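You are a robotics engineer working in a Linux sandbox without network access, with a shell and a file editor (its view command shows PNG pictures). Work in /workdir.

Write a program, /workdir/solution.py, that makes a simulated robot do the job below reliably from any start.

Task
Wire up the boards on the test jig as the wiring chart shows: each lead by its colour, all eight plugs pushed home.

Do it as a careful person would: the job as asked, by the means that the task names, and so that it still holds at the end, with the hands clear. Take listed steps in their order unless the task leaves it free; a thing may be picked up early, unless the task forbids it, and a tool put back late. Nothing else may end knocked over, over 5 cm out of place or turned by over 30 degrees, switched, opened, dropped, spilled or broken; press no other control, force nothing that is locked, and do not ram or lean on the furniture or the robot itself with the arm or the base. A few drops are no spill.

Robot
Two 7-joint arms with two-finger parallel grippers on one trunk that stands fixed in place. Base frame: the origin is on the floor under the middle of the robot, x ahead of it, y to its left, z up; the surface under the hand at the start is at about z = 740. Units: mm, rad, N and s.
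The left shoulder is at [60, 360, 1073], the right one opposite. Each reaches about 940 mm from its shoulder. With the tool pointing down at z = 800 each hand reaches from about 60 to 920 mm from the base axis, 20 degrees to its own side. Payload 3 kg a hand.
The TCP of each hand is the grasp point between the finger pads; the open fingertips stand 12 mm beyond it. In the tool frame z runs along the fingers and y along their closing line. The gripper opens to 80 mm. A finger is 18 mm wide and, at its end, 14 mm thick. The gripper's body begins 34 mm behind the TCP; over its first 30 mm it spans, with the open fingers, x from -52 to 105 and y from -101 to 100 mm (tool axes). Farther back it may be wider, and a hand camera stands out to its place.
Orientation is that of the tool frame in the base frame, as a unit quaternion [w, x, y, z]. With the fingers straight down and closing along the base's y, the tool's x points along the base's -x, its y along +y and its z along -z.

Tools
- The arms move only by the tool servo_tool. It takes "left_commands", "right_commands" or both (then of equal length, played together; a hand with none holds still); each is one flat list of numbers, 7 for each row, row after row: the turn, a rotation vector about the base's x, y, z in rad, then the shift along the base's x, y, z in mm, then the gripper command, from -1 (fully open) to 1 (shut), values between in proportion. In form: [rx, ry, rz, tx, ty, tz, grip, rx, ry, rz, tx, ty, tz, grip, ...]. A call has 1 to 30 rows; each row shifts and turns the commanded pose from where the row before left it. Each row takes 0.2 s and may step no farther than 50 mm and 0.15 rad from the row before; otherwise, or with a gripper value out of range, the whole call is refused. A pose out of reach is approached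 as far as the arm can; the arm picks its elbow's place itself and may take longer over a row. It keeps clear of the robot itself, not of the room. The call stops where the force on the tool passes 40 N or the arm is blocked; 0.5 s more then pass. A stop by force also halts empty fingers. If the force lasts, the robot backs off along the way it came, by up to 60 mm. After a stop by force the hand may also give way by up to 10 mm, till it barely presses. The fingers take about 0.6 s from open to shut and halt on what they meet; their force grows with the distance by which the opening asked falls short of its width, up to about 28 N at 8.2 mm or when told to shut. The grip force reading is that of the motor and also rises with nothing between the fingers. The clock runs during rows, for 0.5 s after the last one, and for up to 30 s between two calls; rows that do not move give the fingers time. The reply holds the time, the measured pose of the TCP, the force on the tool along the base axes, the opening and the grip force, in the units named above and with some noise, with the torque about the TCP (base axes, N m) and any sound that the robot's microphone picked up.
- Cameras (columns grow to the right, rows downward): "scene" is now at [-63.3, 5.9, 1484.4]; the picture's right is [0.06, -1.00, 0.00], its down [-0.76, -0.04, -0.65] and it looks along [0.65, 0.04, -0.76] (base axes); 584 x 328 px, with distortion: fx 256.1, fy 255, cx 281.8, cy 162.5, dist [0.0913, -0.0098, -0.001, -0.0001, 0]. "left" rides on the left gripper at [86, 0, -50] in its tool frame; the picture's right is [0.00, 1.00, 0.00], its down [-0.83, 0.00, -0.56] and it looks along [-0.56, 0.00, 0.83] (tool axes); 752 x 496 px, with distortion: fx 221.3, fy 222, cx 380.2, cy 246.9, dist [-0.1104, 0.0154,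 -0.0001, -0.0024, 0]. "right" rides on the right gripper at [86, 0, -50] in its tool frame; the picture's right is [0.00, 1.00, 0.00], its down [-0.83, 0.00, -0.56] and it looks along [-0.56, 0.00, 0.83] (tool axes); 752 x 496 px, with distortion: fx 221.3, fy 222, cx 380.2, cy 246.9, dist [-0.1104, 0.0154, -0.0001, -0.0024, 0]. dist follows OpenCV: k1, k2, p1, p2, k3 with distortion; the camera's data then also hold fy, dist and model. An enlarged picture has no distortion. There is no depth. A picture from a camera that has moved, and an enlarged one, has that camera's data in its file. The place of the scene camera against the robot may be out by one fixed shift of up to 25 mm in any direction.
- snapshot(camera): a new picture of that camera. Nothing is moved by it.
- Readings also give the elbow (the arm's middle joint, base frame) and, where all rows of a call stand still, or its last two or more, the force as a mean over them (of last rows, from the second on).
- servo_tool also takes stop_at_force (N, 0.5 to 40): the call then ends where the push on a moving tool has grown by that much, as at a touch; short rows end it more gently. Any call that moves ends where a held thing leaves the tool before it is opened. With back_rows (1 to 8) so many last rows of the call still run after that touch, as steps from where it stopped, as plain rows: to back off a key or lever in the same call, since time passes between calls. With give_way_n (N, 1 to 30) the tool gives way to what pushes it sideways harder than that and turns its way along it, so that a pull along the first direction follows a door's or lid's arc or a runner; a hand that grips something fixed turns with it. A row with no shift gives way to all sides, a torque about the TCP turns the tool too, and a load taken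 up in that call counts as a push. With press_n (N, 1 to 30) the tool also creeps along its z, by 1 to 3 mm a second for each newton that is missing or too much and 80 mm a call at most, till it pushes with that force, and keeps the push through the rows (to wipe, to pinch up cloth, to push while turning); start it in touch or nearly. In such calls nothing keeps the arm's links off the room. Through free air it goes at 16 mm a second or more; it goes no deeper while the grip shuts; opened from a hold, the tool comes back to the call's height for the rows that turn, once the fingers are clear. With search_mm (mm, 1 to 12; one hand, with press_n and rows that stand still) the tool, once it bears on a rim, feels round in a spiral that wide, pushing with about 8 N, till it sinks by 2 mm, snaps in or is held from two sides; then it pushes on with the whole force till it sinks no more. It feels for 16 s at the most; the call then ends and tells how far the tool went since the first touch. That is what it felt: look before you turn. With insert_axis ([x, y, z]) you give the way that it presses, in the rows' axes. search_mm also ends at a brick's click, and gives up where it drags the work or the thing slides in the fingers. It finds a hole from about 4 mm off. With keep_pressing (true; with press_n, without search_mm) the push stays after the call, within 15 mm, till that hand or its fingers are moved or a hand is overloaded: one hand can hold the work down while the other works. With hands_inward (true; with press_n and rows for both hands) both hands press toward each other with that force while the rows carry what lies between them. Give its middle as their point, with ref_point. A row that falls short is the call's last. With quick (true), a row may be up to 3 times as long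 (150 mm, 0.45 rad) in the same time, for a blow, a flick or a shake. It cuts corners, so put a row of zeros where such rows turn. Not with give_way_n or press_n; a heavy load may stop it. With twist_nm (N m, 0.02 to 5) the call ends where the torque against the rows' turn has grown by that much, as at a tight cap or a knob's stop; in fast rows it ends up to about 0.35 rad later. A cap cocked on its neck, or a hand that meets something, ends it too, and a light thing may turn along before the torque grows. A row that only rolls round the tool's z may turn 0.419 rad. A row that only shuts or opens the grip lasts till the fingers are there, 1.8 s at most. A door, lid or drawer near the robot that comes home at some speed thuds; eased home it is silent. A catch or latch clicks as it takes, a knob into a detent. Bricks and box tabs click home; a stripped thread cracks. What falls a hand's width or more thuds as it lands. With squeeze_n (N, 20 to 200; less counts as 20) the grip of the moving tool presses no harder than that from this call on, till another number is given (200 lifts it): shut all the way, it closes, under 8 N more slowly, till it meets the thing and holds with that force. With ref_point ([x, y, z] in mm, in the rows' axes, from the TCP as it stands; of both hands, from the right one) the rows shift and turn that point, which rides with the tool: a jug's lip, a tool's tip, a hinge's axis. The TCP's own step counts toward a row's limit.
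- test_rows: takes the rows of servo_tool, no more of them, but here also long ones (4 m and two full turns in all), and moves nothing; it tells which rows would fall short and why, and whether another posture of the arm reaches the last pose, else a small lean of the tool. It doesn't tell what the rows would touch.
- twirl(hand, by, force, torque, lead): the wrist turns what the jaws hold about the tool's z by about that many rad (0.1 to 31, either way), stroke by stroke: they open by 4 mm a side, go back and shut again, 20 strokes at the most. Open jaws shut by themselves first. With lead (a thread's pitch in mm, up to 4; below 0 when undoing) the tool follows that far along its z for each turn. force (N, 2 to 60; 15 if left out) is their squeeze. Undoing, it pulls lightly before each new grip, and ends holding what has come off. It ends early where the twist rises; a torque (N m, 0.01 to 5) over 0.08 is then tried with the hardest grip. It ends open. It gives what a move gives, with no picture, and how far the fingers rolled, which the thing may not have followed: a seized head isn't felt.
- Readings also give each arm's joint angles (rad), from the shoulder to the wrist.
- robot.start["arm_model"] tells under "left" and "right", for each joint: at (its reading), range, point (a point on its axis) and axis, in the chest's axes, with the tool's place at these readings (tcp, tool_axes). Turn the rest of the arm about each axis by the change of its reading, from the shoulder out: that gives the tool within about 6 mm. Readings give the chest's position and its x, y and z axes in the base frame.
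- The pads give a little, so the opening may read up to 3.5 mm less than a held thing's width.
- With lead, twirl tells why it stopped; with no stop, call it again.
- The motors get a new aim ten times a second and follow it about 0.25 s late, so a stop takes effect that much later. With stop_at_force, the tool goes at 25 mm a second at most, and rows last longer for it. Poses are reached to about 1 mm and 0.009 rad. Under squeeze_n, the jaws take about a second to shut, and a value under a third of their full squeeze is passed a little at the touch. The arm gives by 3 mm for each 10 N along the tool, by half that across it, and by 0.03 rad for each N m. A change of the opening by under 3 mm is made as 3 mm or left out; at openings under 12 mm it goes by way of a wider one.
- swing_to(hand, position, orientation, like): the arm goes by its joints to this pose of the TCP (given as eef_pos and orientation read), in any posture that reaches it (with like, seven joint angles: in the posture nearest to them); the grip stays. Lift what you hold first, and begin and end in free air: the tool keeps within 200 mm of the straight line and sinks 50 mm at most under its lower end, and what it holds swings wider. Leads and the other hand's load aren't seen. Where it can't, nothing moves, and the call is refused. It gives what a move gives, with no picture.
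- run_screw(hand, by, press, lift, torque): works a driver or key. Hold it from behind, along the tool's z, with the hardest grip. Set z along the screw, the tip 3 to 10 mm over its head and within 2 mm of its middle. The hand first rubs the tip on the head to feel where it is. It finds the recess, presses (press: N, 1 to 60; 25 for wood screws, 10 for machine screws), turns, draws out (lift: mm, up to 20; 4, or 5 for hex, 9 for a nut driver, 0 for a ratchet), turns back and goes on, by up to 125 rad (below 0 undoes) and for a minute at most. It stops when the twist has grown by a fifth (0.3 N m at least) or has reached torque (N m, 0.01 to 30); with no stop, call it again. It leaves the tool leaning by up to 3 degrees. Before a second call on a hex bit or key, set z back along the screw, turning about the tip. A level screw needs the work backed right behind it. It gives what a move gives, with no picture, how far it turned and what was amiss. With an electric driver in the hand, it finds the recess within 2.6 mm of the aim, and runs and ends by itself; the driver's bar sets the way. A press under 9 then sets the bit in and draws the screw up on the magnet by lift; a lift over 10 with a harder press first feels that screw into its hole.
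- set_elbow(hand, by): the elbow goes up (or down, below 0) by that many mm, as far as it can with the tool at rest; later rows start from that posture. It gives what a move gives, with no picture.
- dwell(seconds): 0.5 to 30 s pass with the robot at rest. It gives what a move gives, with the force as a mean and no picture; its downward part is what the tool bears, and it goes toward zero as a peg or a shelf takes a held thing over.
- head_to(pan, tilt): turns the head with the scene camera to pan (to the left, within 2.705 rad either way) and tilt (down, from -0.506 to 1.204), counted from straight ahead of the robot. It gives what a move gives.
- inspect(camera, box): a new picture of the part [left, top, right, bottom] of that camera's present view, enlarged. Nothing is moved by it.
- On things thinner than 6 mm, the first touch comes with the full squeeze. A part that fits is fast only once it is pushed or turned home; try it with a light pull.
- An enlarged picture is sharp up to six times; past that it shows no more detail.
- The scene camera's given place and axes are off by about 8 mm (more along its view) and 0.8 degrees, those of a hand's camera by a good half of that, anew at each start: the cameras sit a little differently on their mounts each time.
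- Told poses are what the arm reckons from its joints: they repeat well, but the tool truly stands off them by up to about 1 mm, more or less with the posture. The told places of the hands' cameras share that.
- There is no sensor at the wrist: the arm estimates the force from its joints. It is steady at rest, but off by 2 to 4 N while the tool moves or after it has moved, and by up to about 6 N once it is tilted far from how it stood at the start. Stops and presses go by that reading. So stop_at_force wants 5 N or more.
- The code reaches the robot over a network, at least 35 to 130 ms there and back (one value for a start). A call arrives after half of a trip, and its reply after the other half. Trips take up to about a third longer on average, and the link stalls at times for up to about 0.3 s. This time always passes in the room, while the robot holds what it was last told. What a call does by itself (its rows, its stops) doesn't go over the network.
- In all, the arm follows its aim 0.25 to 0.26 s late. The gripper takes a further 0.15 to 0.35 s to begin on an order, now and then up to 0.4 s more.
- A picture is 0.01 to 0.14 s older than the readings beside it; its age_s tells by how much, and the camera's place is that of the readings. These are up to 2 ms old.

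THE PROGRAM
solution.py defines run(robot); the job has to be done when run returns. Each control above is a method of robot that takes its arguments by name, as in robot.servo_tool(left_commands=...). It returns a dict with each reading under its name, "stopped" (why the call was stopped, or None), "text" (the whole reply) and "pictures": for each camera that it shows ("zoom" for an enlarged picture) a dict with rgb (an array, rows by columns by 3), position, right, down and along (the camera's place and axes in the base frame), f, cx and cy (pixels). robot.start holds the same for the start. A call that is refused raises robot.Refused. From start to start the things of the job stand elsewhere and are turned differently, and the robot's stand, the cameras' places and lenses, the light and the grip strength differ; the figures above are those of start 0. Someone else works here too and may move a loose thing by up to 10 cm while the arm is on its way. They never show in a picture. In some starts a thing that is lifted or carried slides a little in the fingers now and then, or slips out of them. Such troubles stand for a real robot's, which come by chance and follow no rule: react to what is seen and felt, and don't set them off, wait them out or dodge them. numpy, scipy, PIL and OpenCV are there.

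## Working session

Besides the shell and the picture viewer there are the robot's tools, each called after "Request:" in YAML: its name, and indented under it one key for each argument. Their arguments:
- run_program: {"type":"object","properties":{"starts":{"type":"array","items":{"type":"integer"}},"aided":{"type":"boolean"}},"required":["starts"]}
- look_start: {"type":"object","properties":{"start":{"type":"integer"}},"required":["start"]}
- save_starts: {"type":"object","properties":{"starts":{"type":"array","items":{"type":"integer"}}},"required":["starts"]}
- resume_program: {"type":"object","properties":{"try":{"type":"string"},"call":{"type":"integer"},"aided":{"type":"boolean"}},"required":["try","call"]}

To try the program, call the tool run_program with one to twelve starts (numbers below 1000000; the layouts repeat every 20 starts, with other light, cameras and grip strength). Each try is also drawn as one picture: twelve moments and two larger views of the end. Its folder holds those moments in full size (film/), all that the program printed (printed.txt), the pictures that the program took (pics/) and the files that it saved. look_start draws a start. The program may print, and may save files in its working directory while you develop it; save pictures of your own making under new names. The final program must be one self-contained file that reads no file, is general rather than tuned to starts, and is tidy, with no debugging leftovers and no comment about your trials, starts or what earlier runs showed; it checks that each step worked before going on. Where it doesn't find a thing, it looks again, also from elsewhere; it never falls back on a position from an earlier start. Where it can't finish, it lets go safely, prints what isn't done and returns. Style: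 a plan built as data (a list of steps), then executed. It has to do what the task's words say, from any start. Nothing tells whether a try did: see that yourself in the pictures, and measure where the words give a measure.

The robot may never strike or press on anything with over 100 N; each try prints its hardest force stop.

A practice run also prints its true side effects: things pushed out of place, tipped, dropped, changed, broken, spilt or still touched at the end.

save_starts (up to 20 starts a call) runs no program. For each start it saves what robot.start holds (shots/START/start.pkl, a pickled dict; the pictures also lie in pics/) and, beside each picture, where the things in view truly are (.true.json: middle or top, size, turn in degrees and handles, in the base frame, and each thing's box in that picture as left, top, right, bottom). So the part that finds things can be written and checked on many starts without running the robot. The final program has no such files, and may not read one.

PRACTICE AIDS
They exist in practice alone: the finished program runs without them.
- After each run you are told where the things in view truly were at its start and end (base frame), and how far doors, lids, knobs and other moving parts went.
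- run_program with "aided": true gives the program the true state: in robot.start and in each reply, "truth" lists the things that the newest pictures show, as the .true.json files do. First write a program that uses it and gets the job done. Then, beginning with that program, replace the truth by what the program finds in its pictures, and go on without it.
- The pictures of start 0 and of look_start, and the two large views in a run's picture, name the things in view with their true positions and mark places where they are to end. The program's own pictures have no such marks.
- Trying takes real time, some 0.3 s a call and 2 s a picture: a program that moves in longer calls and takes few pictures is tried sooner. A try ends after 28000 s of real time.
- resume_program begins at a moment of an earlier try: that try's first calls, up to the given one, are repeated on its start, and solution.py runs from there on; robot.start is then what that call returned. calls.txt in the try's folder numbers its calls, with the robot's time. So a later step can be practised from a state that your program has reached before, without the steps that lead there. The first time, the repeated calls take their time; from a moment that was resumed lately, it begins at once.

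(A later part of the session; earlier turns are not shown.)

Request:
run_program:
  starts: [0,1,2,3,7,12,13,18]
  aided: true

```text
start 0: the program crashed; ended at 1 s after 1 calls; force stops 0; side effects: none; picture: runs/011_start0/film.png
truly, at the start (base frame, mm): yellow lead middle [549.0, 216.0, 743.0]; yellow plug middle [626.0, 288.0, 747.0], turned -67.0 degrees; yellow plug middle [654.0, 221.0, 747.0], turned -67.0 degrees; orange lead middle [494.0, 133.0, 743.0]; orange plug middle [599.0, 154.0, 747.0], turned -95.0 degrees; orange plug middle [584.0, 85.0, 747.0], turned -98.0 degrees; blue lead middle [494.0, -67.0, 743.0]; blue plug middle [599.0, -75.0, 747.0], turned -115.0 degrees; blue plug middle [569.0, -141.0, 747.0], turned -115.0 degrees; green lead middle [447.0, -214.0, 743.0]; green plug middle [552.0, -196.0, 747.0], turned -100.0 degrees; green plug middle [540.0, -267.0, 747.0], turned -100.0 degrees; cloth middle [599.0, -576.0, 760.0], its own corners [[507.0, -542.0, 753.0], [544.0, -590.0, 741.0], [655.0, -671.0, 743.0], [600.0, -502.0, 741.0]], 23% lying open; wiring chart middle [895.0, -14.0, 873.0], turned -90.0 degrees
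truly, at the end (base frame, mm): yellow lead middle [549.0, 216.0, 743.0]; yellow plug middle [626.0, 288.0, 747.0], turned -67.0 degrees; yellow plug middle [654.0, 221.0, 747.0], turned -67.0 degrees; orange lead middle [494.0, 133.0, 743.0]; orange plug middle [599.0, 154.0, 747.0], turned -95.0 degrees; orange plug middle [584.0, 85.0, 747.0], turned -98.0 degrees; blue lead middle [494.0, -67.0, 743.0]; blue plug middle [599.0, -75.0, 747.0], turned -115.0 degrees; blue plug middle [569.0, -141.0, 747.0], turned -115.0 degrees; green lead middle [447.0, -214.0, 743.0]; green plug middle [552.0, -196.0, 747.0], turned -100.0 degrees; green plug middle [540.0, -267.0, 747.0], turned -100.0 degrees; cloth middle [599.0, -576.0, 760.0], its own corners [[507.0, -542.0, 753.0], [544.0, -590.0, 741.0], [655.0, -671.0, 743.0], [600.0, -502.0, 741.0]], 23% lying open
 | t 0 pics 0 elbow <function _Spy.__getattr__.<locals>.g at 0x7f0536e49260>
Traceback (most recent call last):
  File "solution.py", line 1324, in run
    try: _run(s)
         ~~~~^^^
  File "solution.py", line 1241, in run
    if any(execute(job, preparation) for _ in range(3)):
       ~~~^^^^^^^^^^^^^^^^^^^^^^^^^^^^^^^^^^^^^^^^^^^^^
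  File "solution.py", line 1241, in <genexpr>
    if any(execute(job, preparation) for _ in range(3)):
           ~~~~~~~^^^^^^^^^^^^^^^^^^
  File "solution.py", line 1226, in execute
    job.rig.take_turn(step.hand)
    ~~~~~~~~~~~~~~~~~^^^^^^^^^^^
  File "solution.py", line 610, in take_turn
    other.park()
    ~~~~~~~~~~^^
  File "solution.py", line 721, in park
    self.go((spot, 0.0))
    ~~~~~~~^^^^^^^^^^^^^
  File "solution.py", line 689, in go
    self.send(rows + [[0.0] * 6] * rest, **options)
    ~~~~~~~~~^^^^^^^^^^^^^^^^^^^^^^^^^^^^^^^^^^^^^^
  File "solution.py", line 670, in send
    self.rig.readings = self.rig.robot.servo_tool(**{self.name + "_commands": commands}, **options)
                        ~~~~~~~~~~~~~~~~~~~~~~~~~^^^^^^^^^^^^^^^^^^^^^^^^^^^^^^^^^^^^^^^^^^^^^^^^^^
  File "solution.py", line 1310, in g
    if n!='inspect' and 'left_elbow' in out: s.elbow=max(getattr(s,'elbow',0),out['left_elbow'][1])
                                                     ~~~^^^^^^^^^^^^^^^^^^^^^^^^^^^^^^^^^^^^^^^^^^^
TypeError: '>' not supported between instances of 'float' and 'function'

start 1: the program crashed; ended at 1 s after 1 calls; force stops 0; side effects: none; picture: runs/011_start1/film.png
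truly, at the start (base frame, mm): yellow lead middle [464.0, 262.0, 743.0]; yellow plug middle [568.0, 244.0, 747.0], turned -120.0 degrees; yellow plug middle [532.0, 181.0, 747.0], turned -120.0 degrees; orange lead middle [475.0, 4.0, 744.0]; orange plug middle [545.0, 83.0, 747.0], turned -61.0 degrees; orange plug middle [579.0, 20.0, 747.0], turned -61.0 degrees; blue lead middle [511.0, -67.0, 743.0]; blue plug middle [611.0, -34.0, 747.0], turned -89.0 degrees; blue plug middle [608.0, -106.0, 747.0], turned -91.0 degrees; green lead middle [530.0, -174.0, 743.0]; green plug middle [632.0, -204.0, 747.0], turned -126.0 degrees; green plug middle [590.0, -262.0, 747.0], turned -126.0 degrees
truly, at the end (base frame, mm): yellow lead middle [464.0, 262.0, 743.0]; yellow plug middle [568.0, 244.0, 747.0], turned -120.0 degrees; yellow plug middle [532.0, 181.0, 747.0], turned -120.0 degrees; orange lead middle [475.0, 4.0, 744.0]; orange plug middle [545.0, 83.0, 747.0], turned -61.0 degrees; orange plug middle [579.0, 20.0, 747.0], turned -61.0 degrees; blue lead middle [511.0, -67.0, 743.0]; blue plug middle [611.0, -34.0, 747.0], turned -89.0 degrees; blue plug middle [608.0, -106.0, 747.0], turned -91.0 degrees; green lead middle [530.0, -174.0, 743.0]; green plug middle [632.0, -204.0, 747.0], turned -126.0 degrees; green plug middle [590.0, -262.0, 747.0], turned -126.0 degrees; cloth middle [599.0, -576.0, 760.0], its own corners [[507.0, -542.0, 753.0], [544.0, -590.0, 741.0], [655.0, -671.0, 743.0], [600.0, -502.0, 741.0]], 23% lying open
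 | t 0 pics 0 elbow <function _Spy.__getattr__.<locals>.g at 0x7fbf03955260>
Traceback (most recent call last):
  File "solution.py", line 1324, in run
    try: _run(s)
         ~~~~^^^
  File "solution.py", line 1241, in run
    if any(execute(job, preparation) for _ in range(3)):
       ~~~^^^^^^^^^^^^^^^^^^^^^^^^^^^^^^^^^^^^^^^^^^^^^
  File "solution.py", line 1241, in <genexpr>
    if any(execute(job, preparation) for _ in range(3)):
           ~~~~~~~^^^^^^^^^^^^^^^^^^
  File "solution.py", line 1226, in execute
    job.rig.take_turn(step.hand)
    ~~~~~~~~~~~~~~~~~^^^^^^^^^^^
  File "solution.py", line 610, in take_turn
    other.park()
    ~~~~~~~~~~^^
  File "solution.py", line 721, in park
    self.go((spot, 0.0))
    ~~~~~~~^^^^^^^^^^^^^
  File "solution.py", line 689, in go
    self.send(rows + [[0.0] * 6] * rest, **options)
    ~~~~~~~~~^^^^^^^^^^^^^^^^^^^^^^^^^^^^^^^^^^^^^^
  File "solution.py", line 670, in send
    self.rig.readings = self.rig.robot.servo_tool(**{self.name + "_commands": commands}, **options)
                        ~~~~~~~~~~~~~~~~~~~~~~~~~^^^^^^^^^^^^^^^^^^^^^^^^^^^^^^^^^^^^^^^^^^^^^^^^^^
  File "solution.py", line 1310, in g
    if n!='inspect' and 'left_elbow' in out: s.elbow=max(getattr(s,'elbow',0),out['left_elbow'][1])
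                                                     ~~~^^^^^^^^^^^^^^^^^^^^^^^^^^^^^^^^^^^^^^^^^^^
TypeError: '>' not supported between instances of 'float' and 'function'

start 2: the program crashed; ended at 1 s after 1 calls; force stops 0; side effects: none; picture: runs/011_start2/film.png
truly, at the start (base frame, mm): yellow lead middle [480.0, 251.0, 743.0]; yellow plug middle [580.0, 286.0, 747.0], turned -91.0 degrees; yellow plug middle [579.0, 214.0, 747.0], turned -90.0 degrees; orange lead middle [577.0, 56.0, 743.0]; orange plug middle [660.0, 121.0, 747.0], turned -72.0 degrees; orange plug middle [682.0, 52.0, 747.0], turned -72.0 degrees; blue lead middle [541.0, -35.0, 743.0]; blue plug middle [643.0, -7.0, 747.0], turned -95.0 degrees; blue plug middle [636.0, -79.0, 747.0], turned -95.0 degrees; green lead middle [542.0, -160.0, 743.0]; green plug middle [644.0, -127.0, 747.0], turned -91.0 degrees; green plug middle [642.0, -199.0, 747.0], turned -91.0 degrees; cloth middle [649.0, -526.0, 760.0], its own corners [[557.0, -492.0, 753.0], [594.0, -540.0, 741.0], [705.0, -621.0, 743.0], [650.0, -452.0, 741.0]], 23% lying open
truly, at the end (base frame, mm): yellow lead middle [480.0, 251.0, 743.0]; yellow plug middle [580.0, 286.0, 747.0], turned -91.0 degrees; yellow plug middle [579.0, 214.0, 747.0], turned -90.0 degrees; orange lead middle [577.0, 56.0, 743.0]; orange plug middle [660.0, 121.0, 747.0], turned -72.0 degrees; orange plug middle [682.0, 52.0, 747.0], turned -72.0 degrees; blue lead middle [541.0, -35.0, 743.0]; blue plug middle [643.0, -7.0, 747.0], turned -95.0 degrees; blue plug middle [636.0, -79.0, 747.0], turned -95.0 degrees; green lead middle [542.0, -160.0, 743.0]; green plug middle [644.0, -127.0, 747.0], turned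 -91.0 degrees; green plug middle [642.0, -199.0, 747.0], turned -91.0 degrees; cloth middle [649.0, -526.0, 760.0], its own corners [[557.0, -492.0, 753.0], [594.0, -540.0, 741.0], [705.0, -621.0, 743.0], [650.0, -452.0, 741.0]], 23% lying open
 | t 0 pics 0 elbow <function _Spy.__getattr__.<locals>.g at 0x7fe6fa8b1260>
Traceback (most recent call last):
  File "solution.py", line 1324, in run
    try: _run(s)
         ~~~~^^^
  File "solution.py", line 1241, in run
    if any(execute(job, preparation) for _ in range(3)):
       ~~~^^^^^^^^^^^^^^^^^^^^^^^^^^^^^^^^^^^^^^^^^^^^^
  File "solution.py", line 1241, in <genexpr>
    if any(execute(job, preparation) for _ in range(3)):
           ~~~~~~~^^^^^^^^^^^^^^^^^^
  File "solution.py", line 1226, in execute
    job.rig.take_turn(step.hand)
    ~~~~~~~~~~~~~~~~~^^^^^^^^^^^
  File "solution.py", line 610, in take_turn
    other.park()
    ~~~~~~~~~~^^
  File "solution.py", line 721, in park
    self.go((spot, 0.0))
    ~~~~~~~^^^^^^^^^^^^^
  File "solution.py", line 689, in go
    self.send(rows + [[0.0] * 6] * rest, **options)
    ~~~~~~~~~^^^^^^^^^^^^^^^^^^^^^^^^^^^^^^^^^^^^^^
  File "solution.py", line 670, in send
    self.rig.readings = self.rig.robot.servo_tool(**{self.name + "_commands": commands}, **options)
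                        ~~~~~~~~~~~~~~~~~~~~~~~~~^^^^^^^^^^^^^^^^^^^^^^^^^^^^^^^^^^^^^^^^^^^^^^^^^^
  File "solution.py", line 1310, in g
    if n!='inspect' and 'left_elbow' in out: s.elbow=max(getattr(s,'elbow',0),out['left_elbow'][1])
                                                     ~~~^^^^^^^^^^^^^^^^^^^^^^^^^^^^^^^^^^^^^^^^^^^
TypeError: '>' not supported between instances of 'float' and 'function'

start 3: the program crashed; ended at 1 s after 1 calls; force stops 0; side effects: none; picture: runs/011_start3/film.png
truly, at the start (base frame, mm): yellow lead middle [548.0, 162.0, 743.0]; yellow plug middle [635.0, 222.0, 747.0], turned -75.0 degrees; yellow plug middle [653.0, 152.0, 747.0], turned -75.0 degrees; orange lead middle [601.0, 37.0, 743.0]; orange plug middle [680.0, 106.0, 747.0], turned -69.0 degrees; orange plug middle [706.0, 39.0, 747.0], turned -69.0 degrees; blue lead middle [594.0, -104.0, 743.0]; blue plug middle [674.0, -36.0, 747.0], turned -70.0 degrees; blue plug middle [699.0, -103.0, 747.0], turned -70.0 degrees; green lead middle [530.0, -231.0, 743.0]; green plug middle [634.0, -204.0, 747.0], turned -95.0 degrees; green plug middle [627.0, -276.0, 747.0], turned -95.0 degrees
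truly, at the end (base frame, mm): yellow lead middle [548.0, 162.0, 743.0]; yellow plug middle [635.0, 222.0, 747.0], turned -75.0 degrees; yellow plug middle [653.0, 152.0, 747.0], turned -75.0 degrees; orange lead middle [601.0, 37.0, 743.0]; orange plug middle [680.0, 106.0, 747.0], turned -69.0 degrees; orange plug middle [706.0, 39.0, 747.0], turned -69.0 degrees; blue lead middle [594.0, -104.0, 743.0]; blue plug middle [674.0, -36.0, 747.0], turned -70.0 degrees; blue plug middle [699.0, -103.0, 747.0], turned -70.0 degrees; green lead middle [530.0, -231.0, 743.0]; green plug middle [634.0, -204.0, 747.0], turned -95.0 degrees; green plug middle [627.0, -276.0, 747.0], turned -95.0 degrees; cloth middle [649.0, -576.0, 760.0], its own corners [[557.0, -542.0, 753.0], [594.0, -590.0, 741.0], [705.0, -671.0, 743.0], [650.0, -502.0, 741.0]], 23% lying open
 | t 0 pics 0 elbow <function _Spy.__getattr__.<locals>.g at 0x7f0bbc7dd260>
Traceback (most recent call last):
  File "solution.py", line 1324, in run
    try: _run(s)
         ~~~~^^^
  File "solution.py", line 1241, in run
    if any(execute(job, preparation) for _ in range(3)):
       ~~~^^^^^^^^^^^^^^^^^^^^^^^^^^^^^^^^^^^^^^^^^^^^^
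  File "solution.py", line 1241, in <genexpr>
    if any(execute(job, preparation) for _ in range(3)):
           ~~~~~~~^^^^^^^^^^^^^^^^^^
  File "solution.py", line 1226, in execute
    job.rig.take_turn(step.hand)
    ~~~~~~~~~~~~~~~~~^^^^^^^^^^^
  File "solution.py", line 610, in take_turn
    other.park()
    ~~~~~~~~~~^^
  File "solution.py", line 721, in park
    self.go((spot, 0.0))
    ~~~~~~~^^^^^^^^^^^^^
  File "solution.py", line 689, in go
    self.send(rows + [[0.0] * 6] * rest, **options)
    ~~~~~~~~~^^^^^^^^^^^^^^^^^^^^^^^^^^^^^^^^^^^^^^
  File "solution.py", line 670, in send
    self.rig.readings = self.rig.robot.servo_tool(**{self.name + "_commands": commands}, **options)
                        ~~~~~~~~~~~~~~~~~~~~~~~~~^^^^^^^^^^^^^^^^^^^^^^^^^^^^^^^^^^^^^^^^^^^^^^^^^^
  File "solution.py", line 1310, in g
    if n!='inspect' and 'left_elbow' in out: s.elbow=max(getattr(s,'elbow',0),out['left_elbow'][1])
                                                     ~~~^^^^^^^^^^^^^^^^^^^^^^^^^^^^^^^^^^^^^^^^^^^
TypeError: '>' not supported between instances of 'float' and 'function'

start 7: the program crashed; ended at 1 s after 1 calls; force stops 0; side effects: none; picture: runs/011_start7/film.png
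truly, at the start (base frame, mm): yellow lead middle [591.0, 201.0, 744.0]; yellow plug middle [664.0, 276.0, 747.0], turned -64.0 degrees; yellow plug middle [696.0, 211.0, 747.0], turned -64.0 degrees; orange lead middle [569.0, 149.0, 744.0]; orange plug middle [674.0, 156.0, 747.0], turned -106.0 degrees; orange plug middle [653.0, 87.0, 747.0], turned -106.0 degrees; blue lead middle [556.0, 10.0, 743.0]; blue plug middle [656.0, -21.0, 747.0], turned -127.0 degrees; blue plug middle [613.0, -78.0, 747.0], turned -127.0 degrees; green lead middle [489.0, -189.0, 743.0]; green plug middle [596.0, -180.0, 747.0], turned -105.0 degrees; green plug middle [577.0, -249.0, 747.0], turned -105.0 degrees; wiring chart middle [948.0, 4.0, 873.0], turned -90.0 degrees
truly, at the end (base frame, mm): yellow lead middle [591.0, 201.0, 744.0]; yellow plug middle [664.0, 276.0, 747.0], turned -64.0 degrees; yellow plug middle [696.0, 211.0, 747.0], turned -64.0 degrees; orange lead middle [569.0, 149.0, 744.0]; orange plug middle [674.0, 156.0, 747.0], turned -106.0 degrees; orange plug middle [653.0, 87.0, 747.0], turned -106.0 degrees; blue lead middle [556.0, 10.0, 743.0]; blue plug middle [656.0, -21.0, 747.0], turned -127.0 degrees; blue plug middle [613.0, -78.0, 747.0], turned -127.0 degrees; green lead middle [489.0, -189.0, 743.0]; green plug middle [596.0, -180.0, 747.0], turned -105.0 degrees; green plug middle [577.0, -249.0, 747.0], turned -105.0 degrees; cloth middle [649.0, -576.0, 760.0], its own corners [[557.0, -542.0, 753.0], [593.0, -591.0, 741.0], [705.0, -672.0, 743.0], [649.0, -502.0, 741.0]], 23% lying open; wiring chart middle [948.0, 4.0, 873.0], turned -90.0 degrees
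 | t 0 pics 0 elbow <function _Spy.__getattr__.<locals>.g at 0x7fcf3d705260>
Traceback (most recent call last):
  File "solution.py", line 1324, in run
    try: _run(s)
         ~~~~^^^
  File "solution.py", line 1241, in run
    if any(execute(job, preparation) for _ in range(3)):
       ~~~^^^^^^^^^^^^^^^^^^^^^^^^^^^^^^^^^^^^^^^^^^^^^
  File "solution.py", line 1241, in <genexpr>
    if any(execute(job, preparation) for _ in range(3)):
           ~~~~~~~^^^^^^^^^^^^^^^^^^
  File "solution.py", line 1226, in execute
    job.rig.take_turn(step.hand)
    ~~~~~~~~~~~~~~~~~^^^^^^^^^^^
  File "solution.py", line 610, in take_turn
    other.park()
    ~~~~~~~~~~^^
  File "solution.py", line 721, in park
    self.go((spot, 0.0))
    ~~~~~~~^^^^^^^^^^^^^
  File "solution.py", line 689, in go
    self.send(rows + [[0.0] * 6] * rest, **options)
    ~~~~~~~~~^^^^^^^^^^^^^^^^^^^^^^^^^^^^^^^^^^^^^^
  File "solution.py", line 670, in send
    self.rig.readings = self.rig.robot.servo_tool(**{self.name + "_commands": commands}, **options)
                        ~~~~~~~~~~~~~~~~~~~~~~~~~^^^^^^^^^^^^^^^^^^^^^^^^^^^^^^^^^^^^^^^^^^^^^^^^^^
  File "solution.py", line 1310, in g
    if n!='inspect' and 'left_elbow' in out: s.elbow=max(getattr(s,'elbow',0),out['left_elbow'][1])
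                                                     ~~~^^^^^^^^^^^^^^^^^^^^^^^^^^^^^^^^^^^^^^^^^^^
TypeError: '>' not supported between instances of 'float' and 'function'

start 12: the program crashed; ended at 2 s after 1 calls; force stops 0; side effects: none; picture: runs/011_start12/film.png
truly, at the start (base frame, mm): yellow lead middle [621.0, 193.0, 743.0]; yellow plug middle [680.0, 279.0, 747.0], turned -54.0 degrees; yellow plug middle [722.0, 222.0, 747.0], turned -54.0 degrees; orange lead middle [595.0, 157.0, 744.0]; orange plug middle [700.0, 174.0, 747.0], turned -101.0 degrees; orange plug middle [683.0, 103.0, 747.0], turned -97.0 degrees; blue lead middle [639.0, -71.0, 743.0]; blue plug middle [724.0, -9.0, 747.0], turned -74.0 degrees; blue plug middle [744.0, -78.0, 747.0], turned -74.0 degrees; green lead middle [601.0, -171.0, 743.0]; green plug middle [707.0, -184.0, 747.0], turned -117.0 degrees; green plug middle [675.0, -249.0, 747.0], turned -117.0 degrees
truly, at the end (base frame, mm): yellow lead middle [621.0, 193.0, 743.0]; yellow plug middle [680.0, 279.0, 747.0], turned -54.0 degrees; yellow plug middle [722.0, 222.0, 747.0], turned -54.0 degrees; orange lead middle [595.0, 157.0, 744.0]; orange plug middle [700.0, 174.0, 747.0], turned -101.0 degrees; orange plug middle [683.0, 103.0, 747.0], turned -97.0 degrees; blue lead middle [639.0, -71.0, 743.0]; blue plug middle [724.0, -9.0, 747.0], turned -74.0 degrees; blue plug middle [744.0, -78.0, 747.0], turned -74.0 degrees; green lead middle [601.0, -171.0, 743.0]; green plug middle [707.0, -184.0, 747.0], turned -117.0 degrees; green plug middle [675.0, -249.0, 747.0], turned -117.0 degrees; cloth middle [699.0, -526.0, 760.0], its own corners [[607.0, -492.0, 753.0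], [644.0, -540.0, 741.0], [755.0, -621.0, 743.0], [700.0, -452.0, 741.0]], 23% lying open
 | t 0 pics 0 elbow <function _Spy.__getattr__.<locals>.g at 0x7fbb87f05260>
Traceback (most recent call last):
  File "solution.py", line 1324, in run
    try: _run(s)
         ~~~~^^^
  File "solution.py", line 1241, in run
    if any(execute(job, preparation) for _ in range(3)):
       ~~~^^^^^^^^^^^^^^^^^^^^^^^^^^^^^^^^^^^^^^^^^^^^^
  File "solution.py", line 1241, in <genexpr>
    if any(execute(job, preparation) for _ in range(3)):
           ~~~~~~~^^^^^^^^^^^^^^^^^^
  File "solution.py", line 1226, in execute
    job.rig.take_turn(step.hand)
    ~~~~~~~~~~~~~~~~~^^^^^^^^^^^
  File "solution.py", line 610, in take_turn
    other.park()
    ~~~~~~~~~~^^
  File "solution.py", line 721, in park
    self.go((spot, 0.0))
    ~~~~~~~^^^^^^^^^^^^^
  File "solution.py", line 689, in go
    self.send(rows + [[0.0] * 6] * rest, **options)
    ~~~~~~~~~^^^^^^^^^^^^^^^^^^^^^^^^^^^^^^^^^^^^^^
  File "solution.py", line 670, in send
    self.rig.readings = self.rig.robot.servo_tool(**{self.name + "_commands": commands}, **options)
                        ~~~~~~~~~~~~~~~~~~~~~~~~~^^^^^^^^^^^^^^^^^^^^^^^^^^^^^^^^^^^^^^^^^^^^^^^^^^
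  File "solution.py", line 1310, in g
    if n!='inspect' and 'left_elbow' in out: s.elbow=max(getattr(s,'elbow',0),out['left_elbow'][1])
                                                     ~~~^^^^^^^^^^^^^^^^^^^^^^^^^^^^^^^^^^^^^^^^^^^
TypeError: '>' not supported between instances of 'float' and 'function'

start 13: the program crashed; ended at 1 s after 1 calls; force stops 0; side effects: none; picture: runs/011_start13/film.png
truly, at the start (base frame, mm): yellow lead middle [519.0, 208.0, 743.0]; yellow plug middle [624.0, 220.0, 747.0], turned -103.0 degrees; yellow plug middle [607.0, 150.0, 747.0], turned -103.0 degrees; orange lead middle [613.0, 51.0, 743.0]; orange plug middle [691.0, 121.0, 747.0], turned -68.0 degrees; orange plug middle [719.0, 54.0, 747.0], turned -68.0 degrees; blue lead middle [577.0, 15.0, 745.0]; blue plug middle [674.0, -20.0, 747.0], turned -132.0 degrees; blue plug middle [629.0, -78.0, 747.0], turned -129.0 degrees; green lead middle [645.0, -263.0, 743.0]; green plug middle [709.0, -177.0, 747.0], turned -56.0 degrees; green plug middle [749.0, -237.0, 747.0], turned -56.0 degrees
truly, at the end (base frame, mm): yellow lead middle [519.0, 208.0, 743.0]; yellow plug middle [624.0, 220.0, 747.0], turned -103.0 degrees; yellow plug middle [607.0, 150.0, 747.0], turned -103.0 degrees; orange lead middle [613.0, 51.0, 743.0]; orange plug middle [691.0, 121.0, 747.0], turned -68.0 degrees; orange plug middle [719.0, 54.0, 747.0], turned -68.0 degrees; blue lead middle [577.0, 15.0, 745.0]; blue plug middle [674.0, -20.0, 747.0], turned -132.0 degrees; blue plug middle [629.0, -78.0, 747.0], turned -129.0 degrees; green lead middle [645.0, -263.0, 743.0]; green plug middle [709.0, -177.0, 747.0], turned -56.0 degrees; green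 plug middle [749.0, -237.0, 747.0], turned -56.0 degrees; cloth middle [699.0, -576.0, 760.0], its own corners [[607.0, -542.0, 753.0], [643.0, -591.0, 741.0], [755.0, -672.0, 743.0], [699.0, -502.0, 741.0]], 23% lying open
 | t 0 pics 0 elbow <function _Spy.__getattr__.<locals>.g at 0x7feb7ae75260>
Traceback (most recent call last):
  File "solution.py", line 1324, in run
    try: _run(s)
         ~~~~^^^
  File "solution.py", line 1241, in run
    if any(execute(job, preparation) for _ in range(3)):
       ~~~^^^^^^^^^^^^^^^^^^^^^^^^^^^^^^^^^^^^^^^^^^^^^
  File "solution.py", line 1241, in <genexpr>
    if any(execute(job, preparation) for _ in range(3)):
           ~~~~~~~^^^^^^^^^^^^^^^^^^
  File "solution.py", line 1226, in execute
    job.rig.take_turn(step.hand)
    ~~~~~~~~~~~~~~~~~^^^^^^^^^^^
  File "solution.py", line 610, in take_turn
    other.park()
    ~~~~~~~~~~^^
  File "solution.py", line 721, in park
    self.go((spot, 0.0))
    ~~~~~~~^^^^^^^^^^^^^
  File "solution.py", line 689, in go
    self.send(rows + [[0.0] * 6] * rest, **options)
    ~~~~~~~~~^^^^^^^^^^^^^^^^^^^^^^^^^^^^^^^^^^^^^^
  File "solution.py", line 670, in send
    self.rig.readings = self.rig.robot.servo_tool(**{self.name + "_commands": commands}, **options)
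                        ~~~~~~~~~~~~~~~~~~~~~~~~~^^^^^^^^^^^^^^^^^^^^^^^^^^^^^^^^^^^^^^^^^^^^^^^^^^
  File "solution.py", line 1310, in g
    if n!='inspect' and 'left_elbow' in out: s.elbow=max(getattr(s,'elbow',0),out['left_elbow'][1])
                                                     ~~~^^^^^^^^^^^^^^^^^^^^^^^^^^^^^^^^^^^^^^^^^^^
TypeError: '>' not supported between instances of 'float' and 'function'

start 18: the program crashed; ended at 2 s after 1 calls; force stops 0; side effects: none; picture: runs/011_start18/film.png
truly, at the start (base frame, mm): yellow lead middle [546.0, 281.0, 743.0]; yellow plug middle [641.0, 326.0, 747.0], turned -84.0 degrees; yellow plug middle [649.0, 255.0, 747.0], turned -84.0 degrees; orange lead middle [552.0, 61.0, 743.0]; orange plug middle [649.0, 101.0, 747.0], turned -88.0 degrees; orange plug middle [653.0, 29.0, 747.0], turned -88.0 degrees; blue lead middle [546.0, -32.0, 743.0]; blue plug middle [650.0, -17.0, 747.0], turned -102.0 degrees; blue plug middle [636.0, -87.0, 747.0], turned -102.0 degrees; green lead middle [500.0, -194.0, 743.0]; green plug middle [605.0, -174.0, 747.0], turned -99.0 degrees; green plug middle [594.0, -245.0, 747.0], turned -99.0 degrees; cloth middle [599.0, -576.0, 760.0], its own corners [[507.0, -542.0, 753.0], [544.0, -590.0, 741.0], [655.0, -671.0, 743.0], [600.0, -502.0, 741.0]], 23% lying open; wiring chart middle [891.0, 57.0, 873.0], turned -90.0 degrees
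truly, at the end (base frame, mm): yellow lead middle [546.0, 281.0, 743.0]; yellow plug middle [641.0, 326.0, 747.0], turned -84.0 degrees; yellow plug middle [649.0, 255.0, 747.0], turned -84.0 degrees; orange lead middle [552.0, 61.0, 743.0]; orange plug middle [649.0, 101.0, 747.0], turned -88.0 degrees; orange plug middle [653.0, 29.0, 747.0], turned -88.0 degrees; blue lead middle [546.0, -32.0, 743.0]; blue plug middle [650.0, -17.0, 747.0], turned -102.0 degrees; blue plug middle [636.0, -87.0, 747.0], turned -102.0 degrees; green lead middle [500.0, -194.0, 743.0]; green plug middle [605.0, -174.0, 747.0], turned -99.0 degrees; green plug middle [594.0, -245.0, 747.0], turned -99.0 degrees; cloth middle [599.0, -576.0, 760.0], its own corners [[507.0, -542.0, 753.0], [544.0, -590.0, 741.0], [655.0, -671.0, 743.0], [600.0, -502.0, 741.0]], 23% lying open; wiring chart middle [891.0, 57.0, 873.0], turned -90.0 degrees
 | t 0 pics 0 elbow <function _Spy.__getattr__.<locals>.g at 0x7fa627b05260>
Traceback (most recent call last):
  File "solution.py", line 1324, in run
    try: _run(s)
         ~~~~^^^
  File "solution.py", line 1241, in run
    if any(execute(job, preparation) for _ in range(3)):
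       ~~~^^^^^^^^^^^^^^^^^^^^^^^^^^^^^^^^^^^^^^^^^^^^^
  File "solution.py", line 1241, in <genexpr>
    if any(execute(job, preparation) for _ in range(3)):
           ~~~~~~~^^^^^^^^^^^^^^^^^^
  File "solution.py", line 1226, in execute
    job.rig.take_turn(step.hand)
    ~~~~~~~~~~~~~~~~~^^^^^^^^^^^
  File "solution.py", line 610, in take_turn
    other.park()
    ~~~~~~~~~~^^
  File "solution.py", line 721, in park
    self.go((spot, 0.0))
    ~~~~~~~^^^^^^^^^^^^^
  File "solution.py", line 689, in go
    self.send(rows + [[0.0] * 6] * rest, **options)
    ~~~~~~~~~^^^^^^^^^^^^^^^^^^^^^^^^^^^^^^^^^^^^^^
  File "solution.py", line 670, in send
    self.rig.readings = self.rig.robot.servo_tool(**{self.name + "_commands": commands}, **options)
                        ~~~~~~~~~~~~~~~~~~~~~~~~~^^^^^^^^^^^^^^^^^^^^^^^^^^^^^^^^^^^^^^^^^^^^^^^^^^
  File "solution.py", line 1310, in g
    if n!='inspect' and 'left_elbow' in out: s.elbow=max(getattr(s,'elbow',0),out['left_elbow'][1])
                                                     ~~~^^^^^^^^^^^^^^^^^^^^^^^^^^^^^^^^^^^^^^^^^^^
TypeError: '>' not supported between instances of 'float' and 'function'
```

```bash
cd /workdir; cat dev/dbg.py; cat dev/mk.sh; wc -l src/*; ls runs | tail -20
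```

```text
# ---- development only
import pickle as _pk, time as _tm, sys as _sys
np.set_printoptions(precision=1, suppress=True, linewidth=200)
_N=[0]; _LOG=open('log.txt','w'); _SUM=[]
def _p(*a):
    print(*a,file=_LOG,flush=True)
_print=print
def print(*a,**k):
    if 'file' in k: return _print(*a,**k)
    _print(*a); _p('##',*a)
def _pl(p): return f'{p.colour} {p.place} y{np.degrees(p.yaw):.0f} p{np.degrees(p.pitch):.0f}' if p is not None else None
def _wrap():
    oz=Rig.zoom
    def zoom(self,camera,whole,points,mount=None):
        v=oz(self,camera,whole,points,mount); _N[0]+=1
        f=_sys._getframe(1); tag=f.f_back.f_code.co_name if f.f_code.co_name=='look' else f.f_code.co_name
        p=dict(v.picture); p['png']=cv2.imencode('.png',p.pop('rgb'))[1]
        p.update(cam=camera,tag=tag,mount=mount,truth=self.robot.last_truth,state={k:x for k,x in self.readings.items() if k not in('pictures','text','truth','arm_model')},
                 jig=None if camera=='scene' or self.hands[camera].jig is None else (self.hands[camera].jig.middle,self.hands[camera].jig.yaw))
        _pk.dump(p,open(f'p{_N[0]:03d}.pkl','wb')); _p(f'  [pic {_N[0]} {camera} {tag} call {self.robot.calls} t {self.readings["clock"]}]')
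        return v
    Rig.zoom=zoom
    G=globals()
    def hook(name,after=None,before=None):
        f=G[name]
        def g(*a,**k):
            if before: before(*a,**k)
            out=f(*a,**k)
            if after: after(out,*a,**k)
            return out
        g.__name__=name; G[name]=g
    hook('best_fit',lambda o,*a,**k:_p('    fit',_pl(o[0]),f'{o[1]:.2f}'))
    hook('hover',lambda o,h,p,v:_p('    hover',_pl(o[0]),np.array([o[1].hindrance(g) for g in BODY_GRIPS+TAIL_GRIPS]),o[1].cord_behind))
    hook('take',lambda o,h,p,g:_p('    took',g,h.place,h.opening))
    hook('sight_held',lambda o,h,a:_p('    held',h.held.place@fingers_down(),f'pitch {np.degrees(h.held.out_of(h).pitch-h.angles[1]):.1f}'))
    hook('sight_hole',lambda o,h,l:_p('    hole off',o-h.jig.hole(l)))
    hook('line_up',lambda o,h,hole:(setattr(h,'hole',hole),_p('    lined up',(h.held.out_of(h).tip-hole)@h.jig.axes)))
    hook('push',lambda o,h:(_p('    push',o,h.held.colour,(h.held.out_of(h).tip-h.hole)@h.jig.axes),o or _SUM.append('miss')))
    hook('measure_socketed',lambda o,h,l,c:_p('    socket',l,None if o[0] is None else (h.jig.local(o[0].at([-25,0,0]))-[-40,SOCKETS[l][0],0],is_home(h.jig,o[0],l))))
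    hook('calibrate',lambda o,h:_p('    jig',h.jig,h.mount[:3],np.degrees(h.mount[3:])))
    hook('survey',lambda b,j:_p('  survey',''.join(b.socketed),{l:(b.jig.local(p.place)[:2].round().tolist(),round(np.degrees(p.yaw))) for l,p in b.loose.items()}))
    hook('make_plan',lambda o,j,b:_p('  plan',' '.join(s.action.__name__[:2]+s.letter+s.hand.name[0] for s in o)))
    for n,c in (('plug_in',''),('move_aside','~'),('make_sure','?')):
        hook(n,before=lambda j,s,n=n,c=c:(_p('STEP',n,s.letter,s.hand.name,_pl(s.plug),s.spot,'call',j.rig.robot.calls),_SUM.append(c+s.letter)))
    hook('pull_clear',before=lambda *a:(_p('    PULL'),_SUM.append('pull')))
_wrap()
class _Spy:
    def __init__(s,r): s.r=r; s.start=r.start; s.Refused=r.Refused; s.last_truth=None; s.calls=0; s.t=0
    def __getattr__(s,n):
        f=getattr(s.r,n)
        def g(**k):
            out=f(**k); s.calls+=1
            if out.get('truth'): s.last_truth=out['truth']
            if n!='inspect' and 'left_elbow' in out: s.elbow=max(getattr(s,'elbow',0),out['left_elbow'][1])
            if n=='swing_to': _p('  [swing',k['hand'],out[k['hand']+'_joint angles'],out[k['hand']+'_elbow'],out['stopped'],']')
            if 'leant' in out['text']: _SUM.append('LEANT')
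            if 'pop' in out['text']: _SUM.append('POP')
            if n=='servo_tool':
                s.t=out['clock']
                h='left' if 'left_commands' in k else 'right'
                ex=[l[:110] for l in out['text'].split('\n') if l and not l.startswith(('left','right','chest','head','clock','truth','hardest','stops so'))]
                if ex or out['stopped']: _p('  [call',s.calls,h,out[h+'_eef_pos'],'F',out[h+'_force'],'open',out[h+'_opening'],ex,']')
            return out
        return g
_run=run
def run(robot):
    s=_Spy(robot)
    try: _run(s)
    finally: print(' '.join(_SUM),'| t',s.t,'pics',_N[0],'elbow',s.elbow)
#!/bin/bash
# mk.sh extra files...
cd /workdir; cat src/[a-y]_*.py > solution.py; for f in "$@"; do cat $f >> solution.py; done; python3 -m py_compile solution.py && echo built
  146 src/a_head.py
  173 src/b_jig.py
  171 src/c_plug.py
   95 src/d_find.py
  216 src/e_hand.py
  183 src/f_handle.py
  270 src/g_plan.py
 1254 total
006_start0
007_start12
007_start16
007_start17
007_start4
007_start5
007_start6
008_start0
008_start5
008_start6
009_start0
010_start0
011_start0
011_start1
011_start12
011_start13
011_start18
011_start2
011_start3
011_start7
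```

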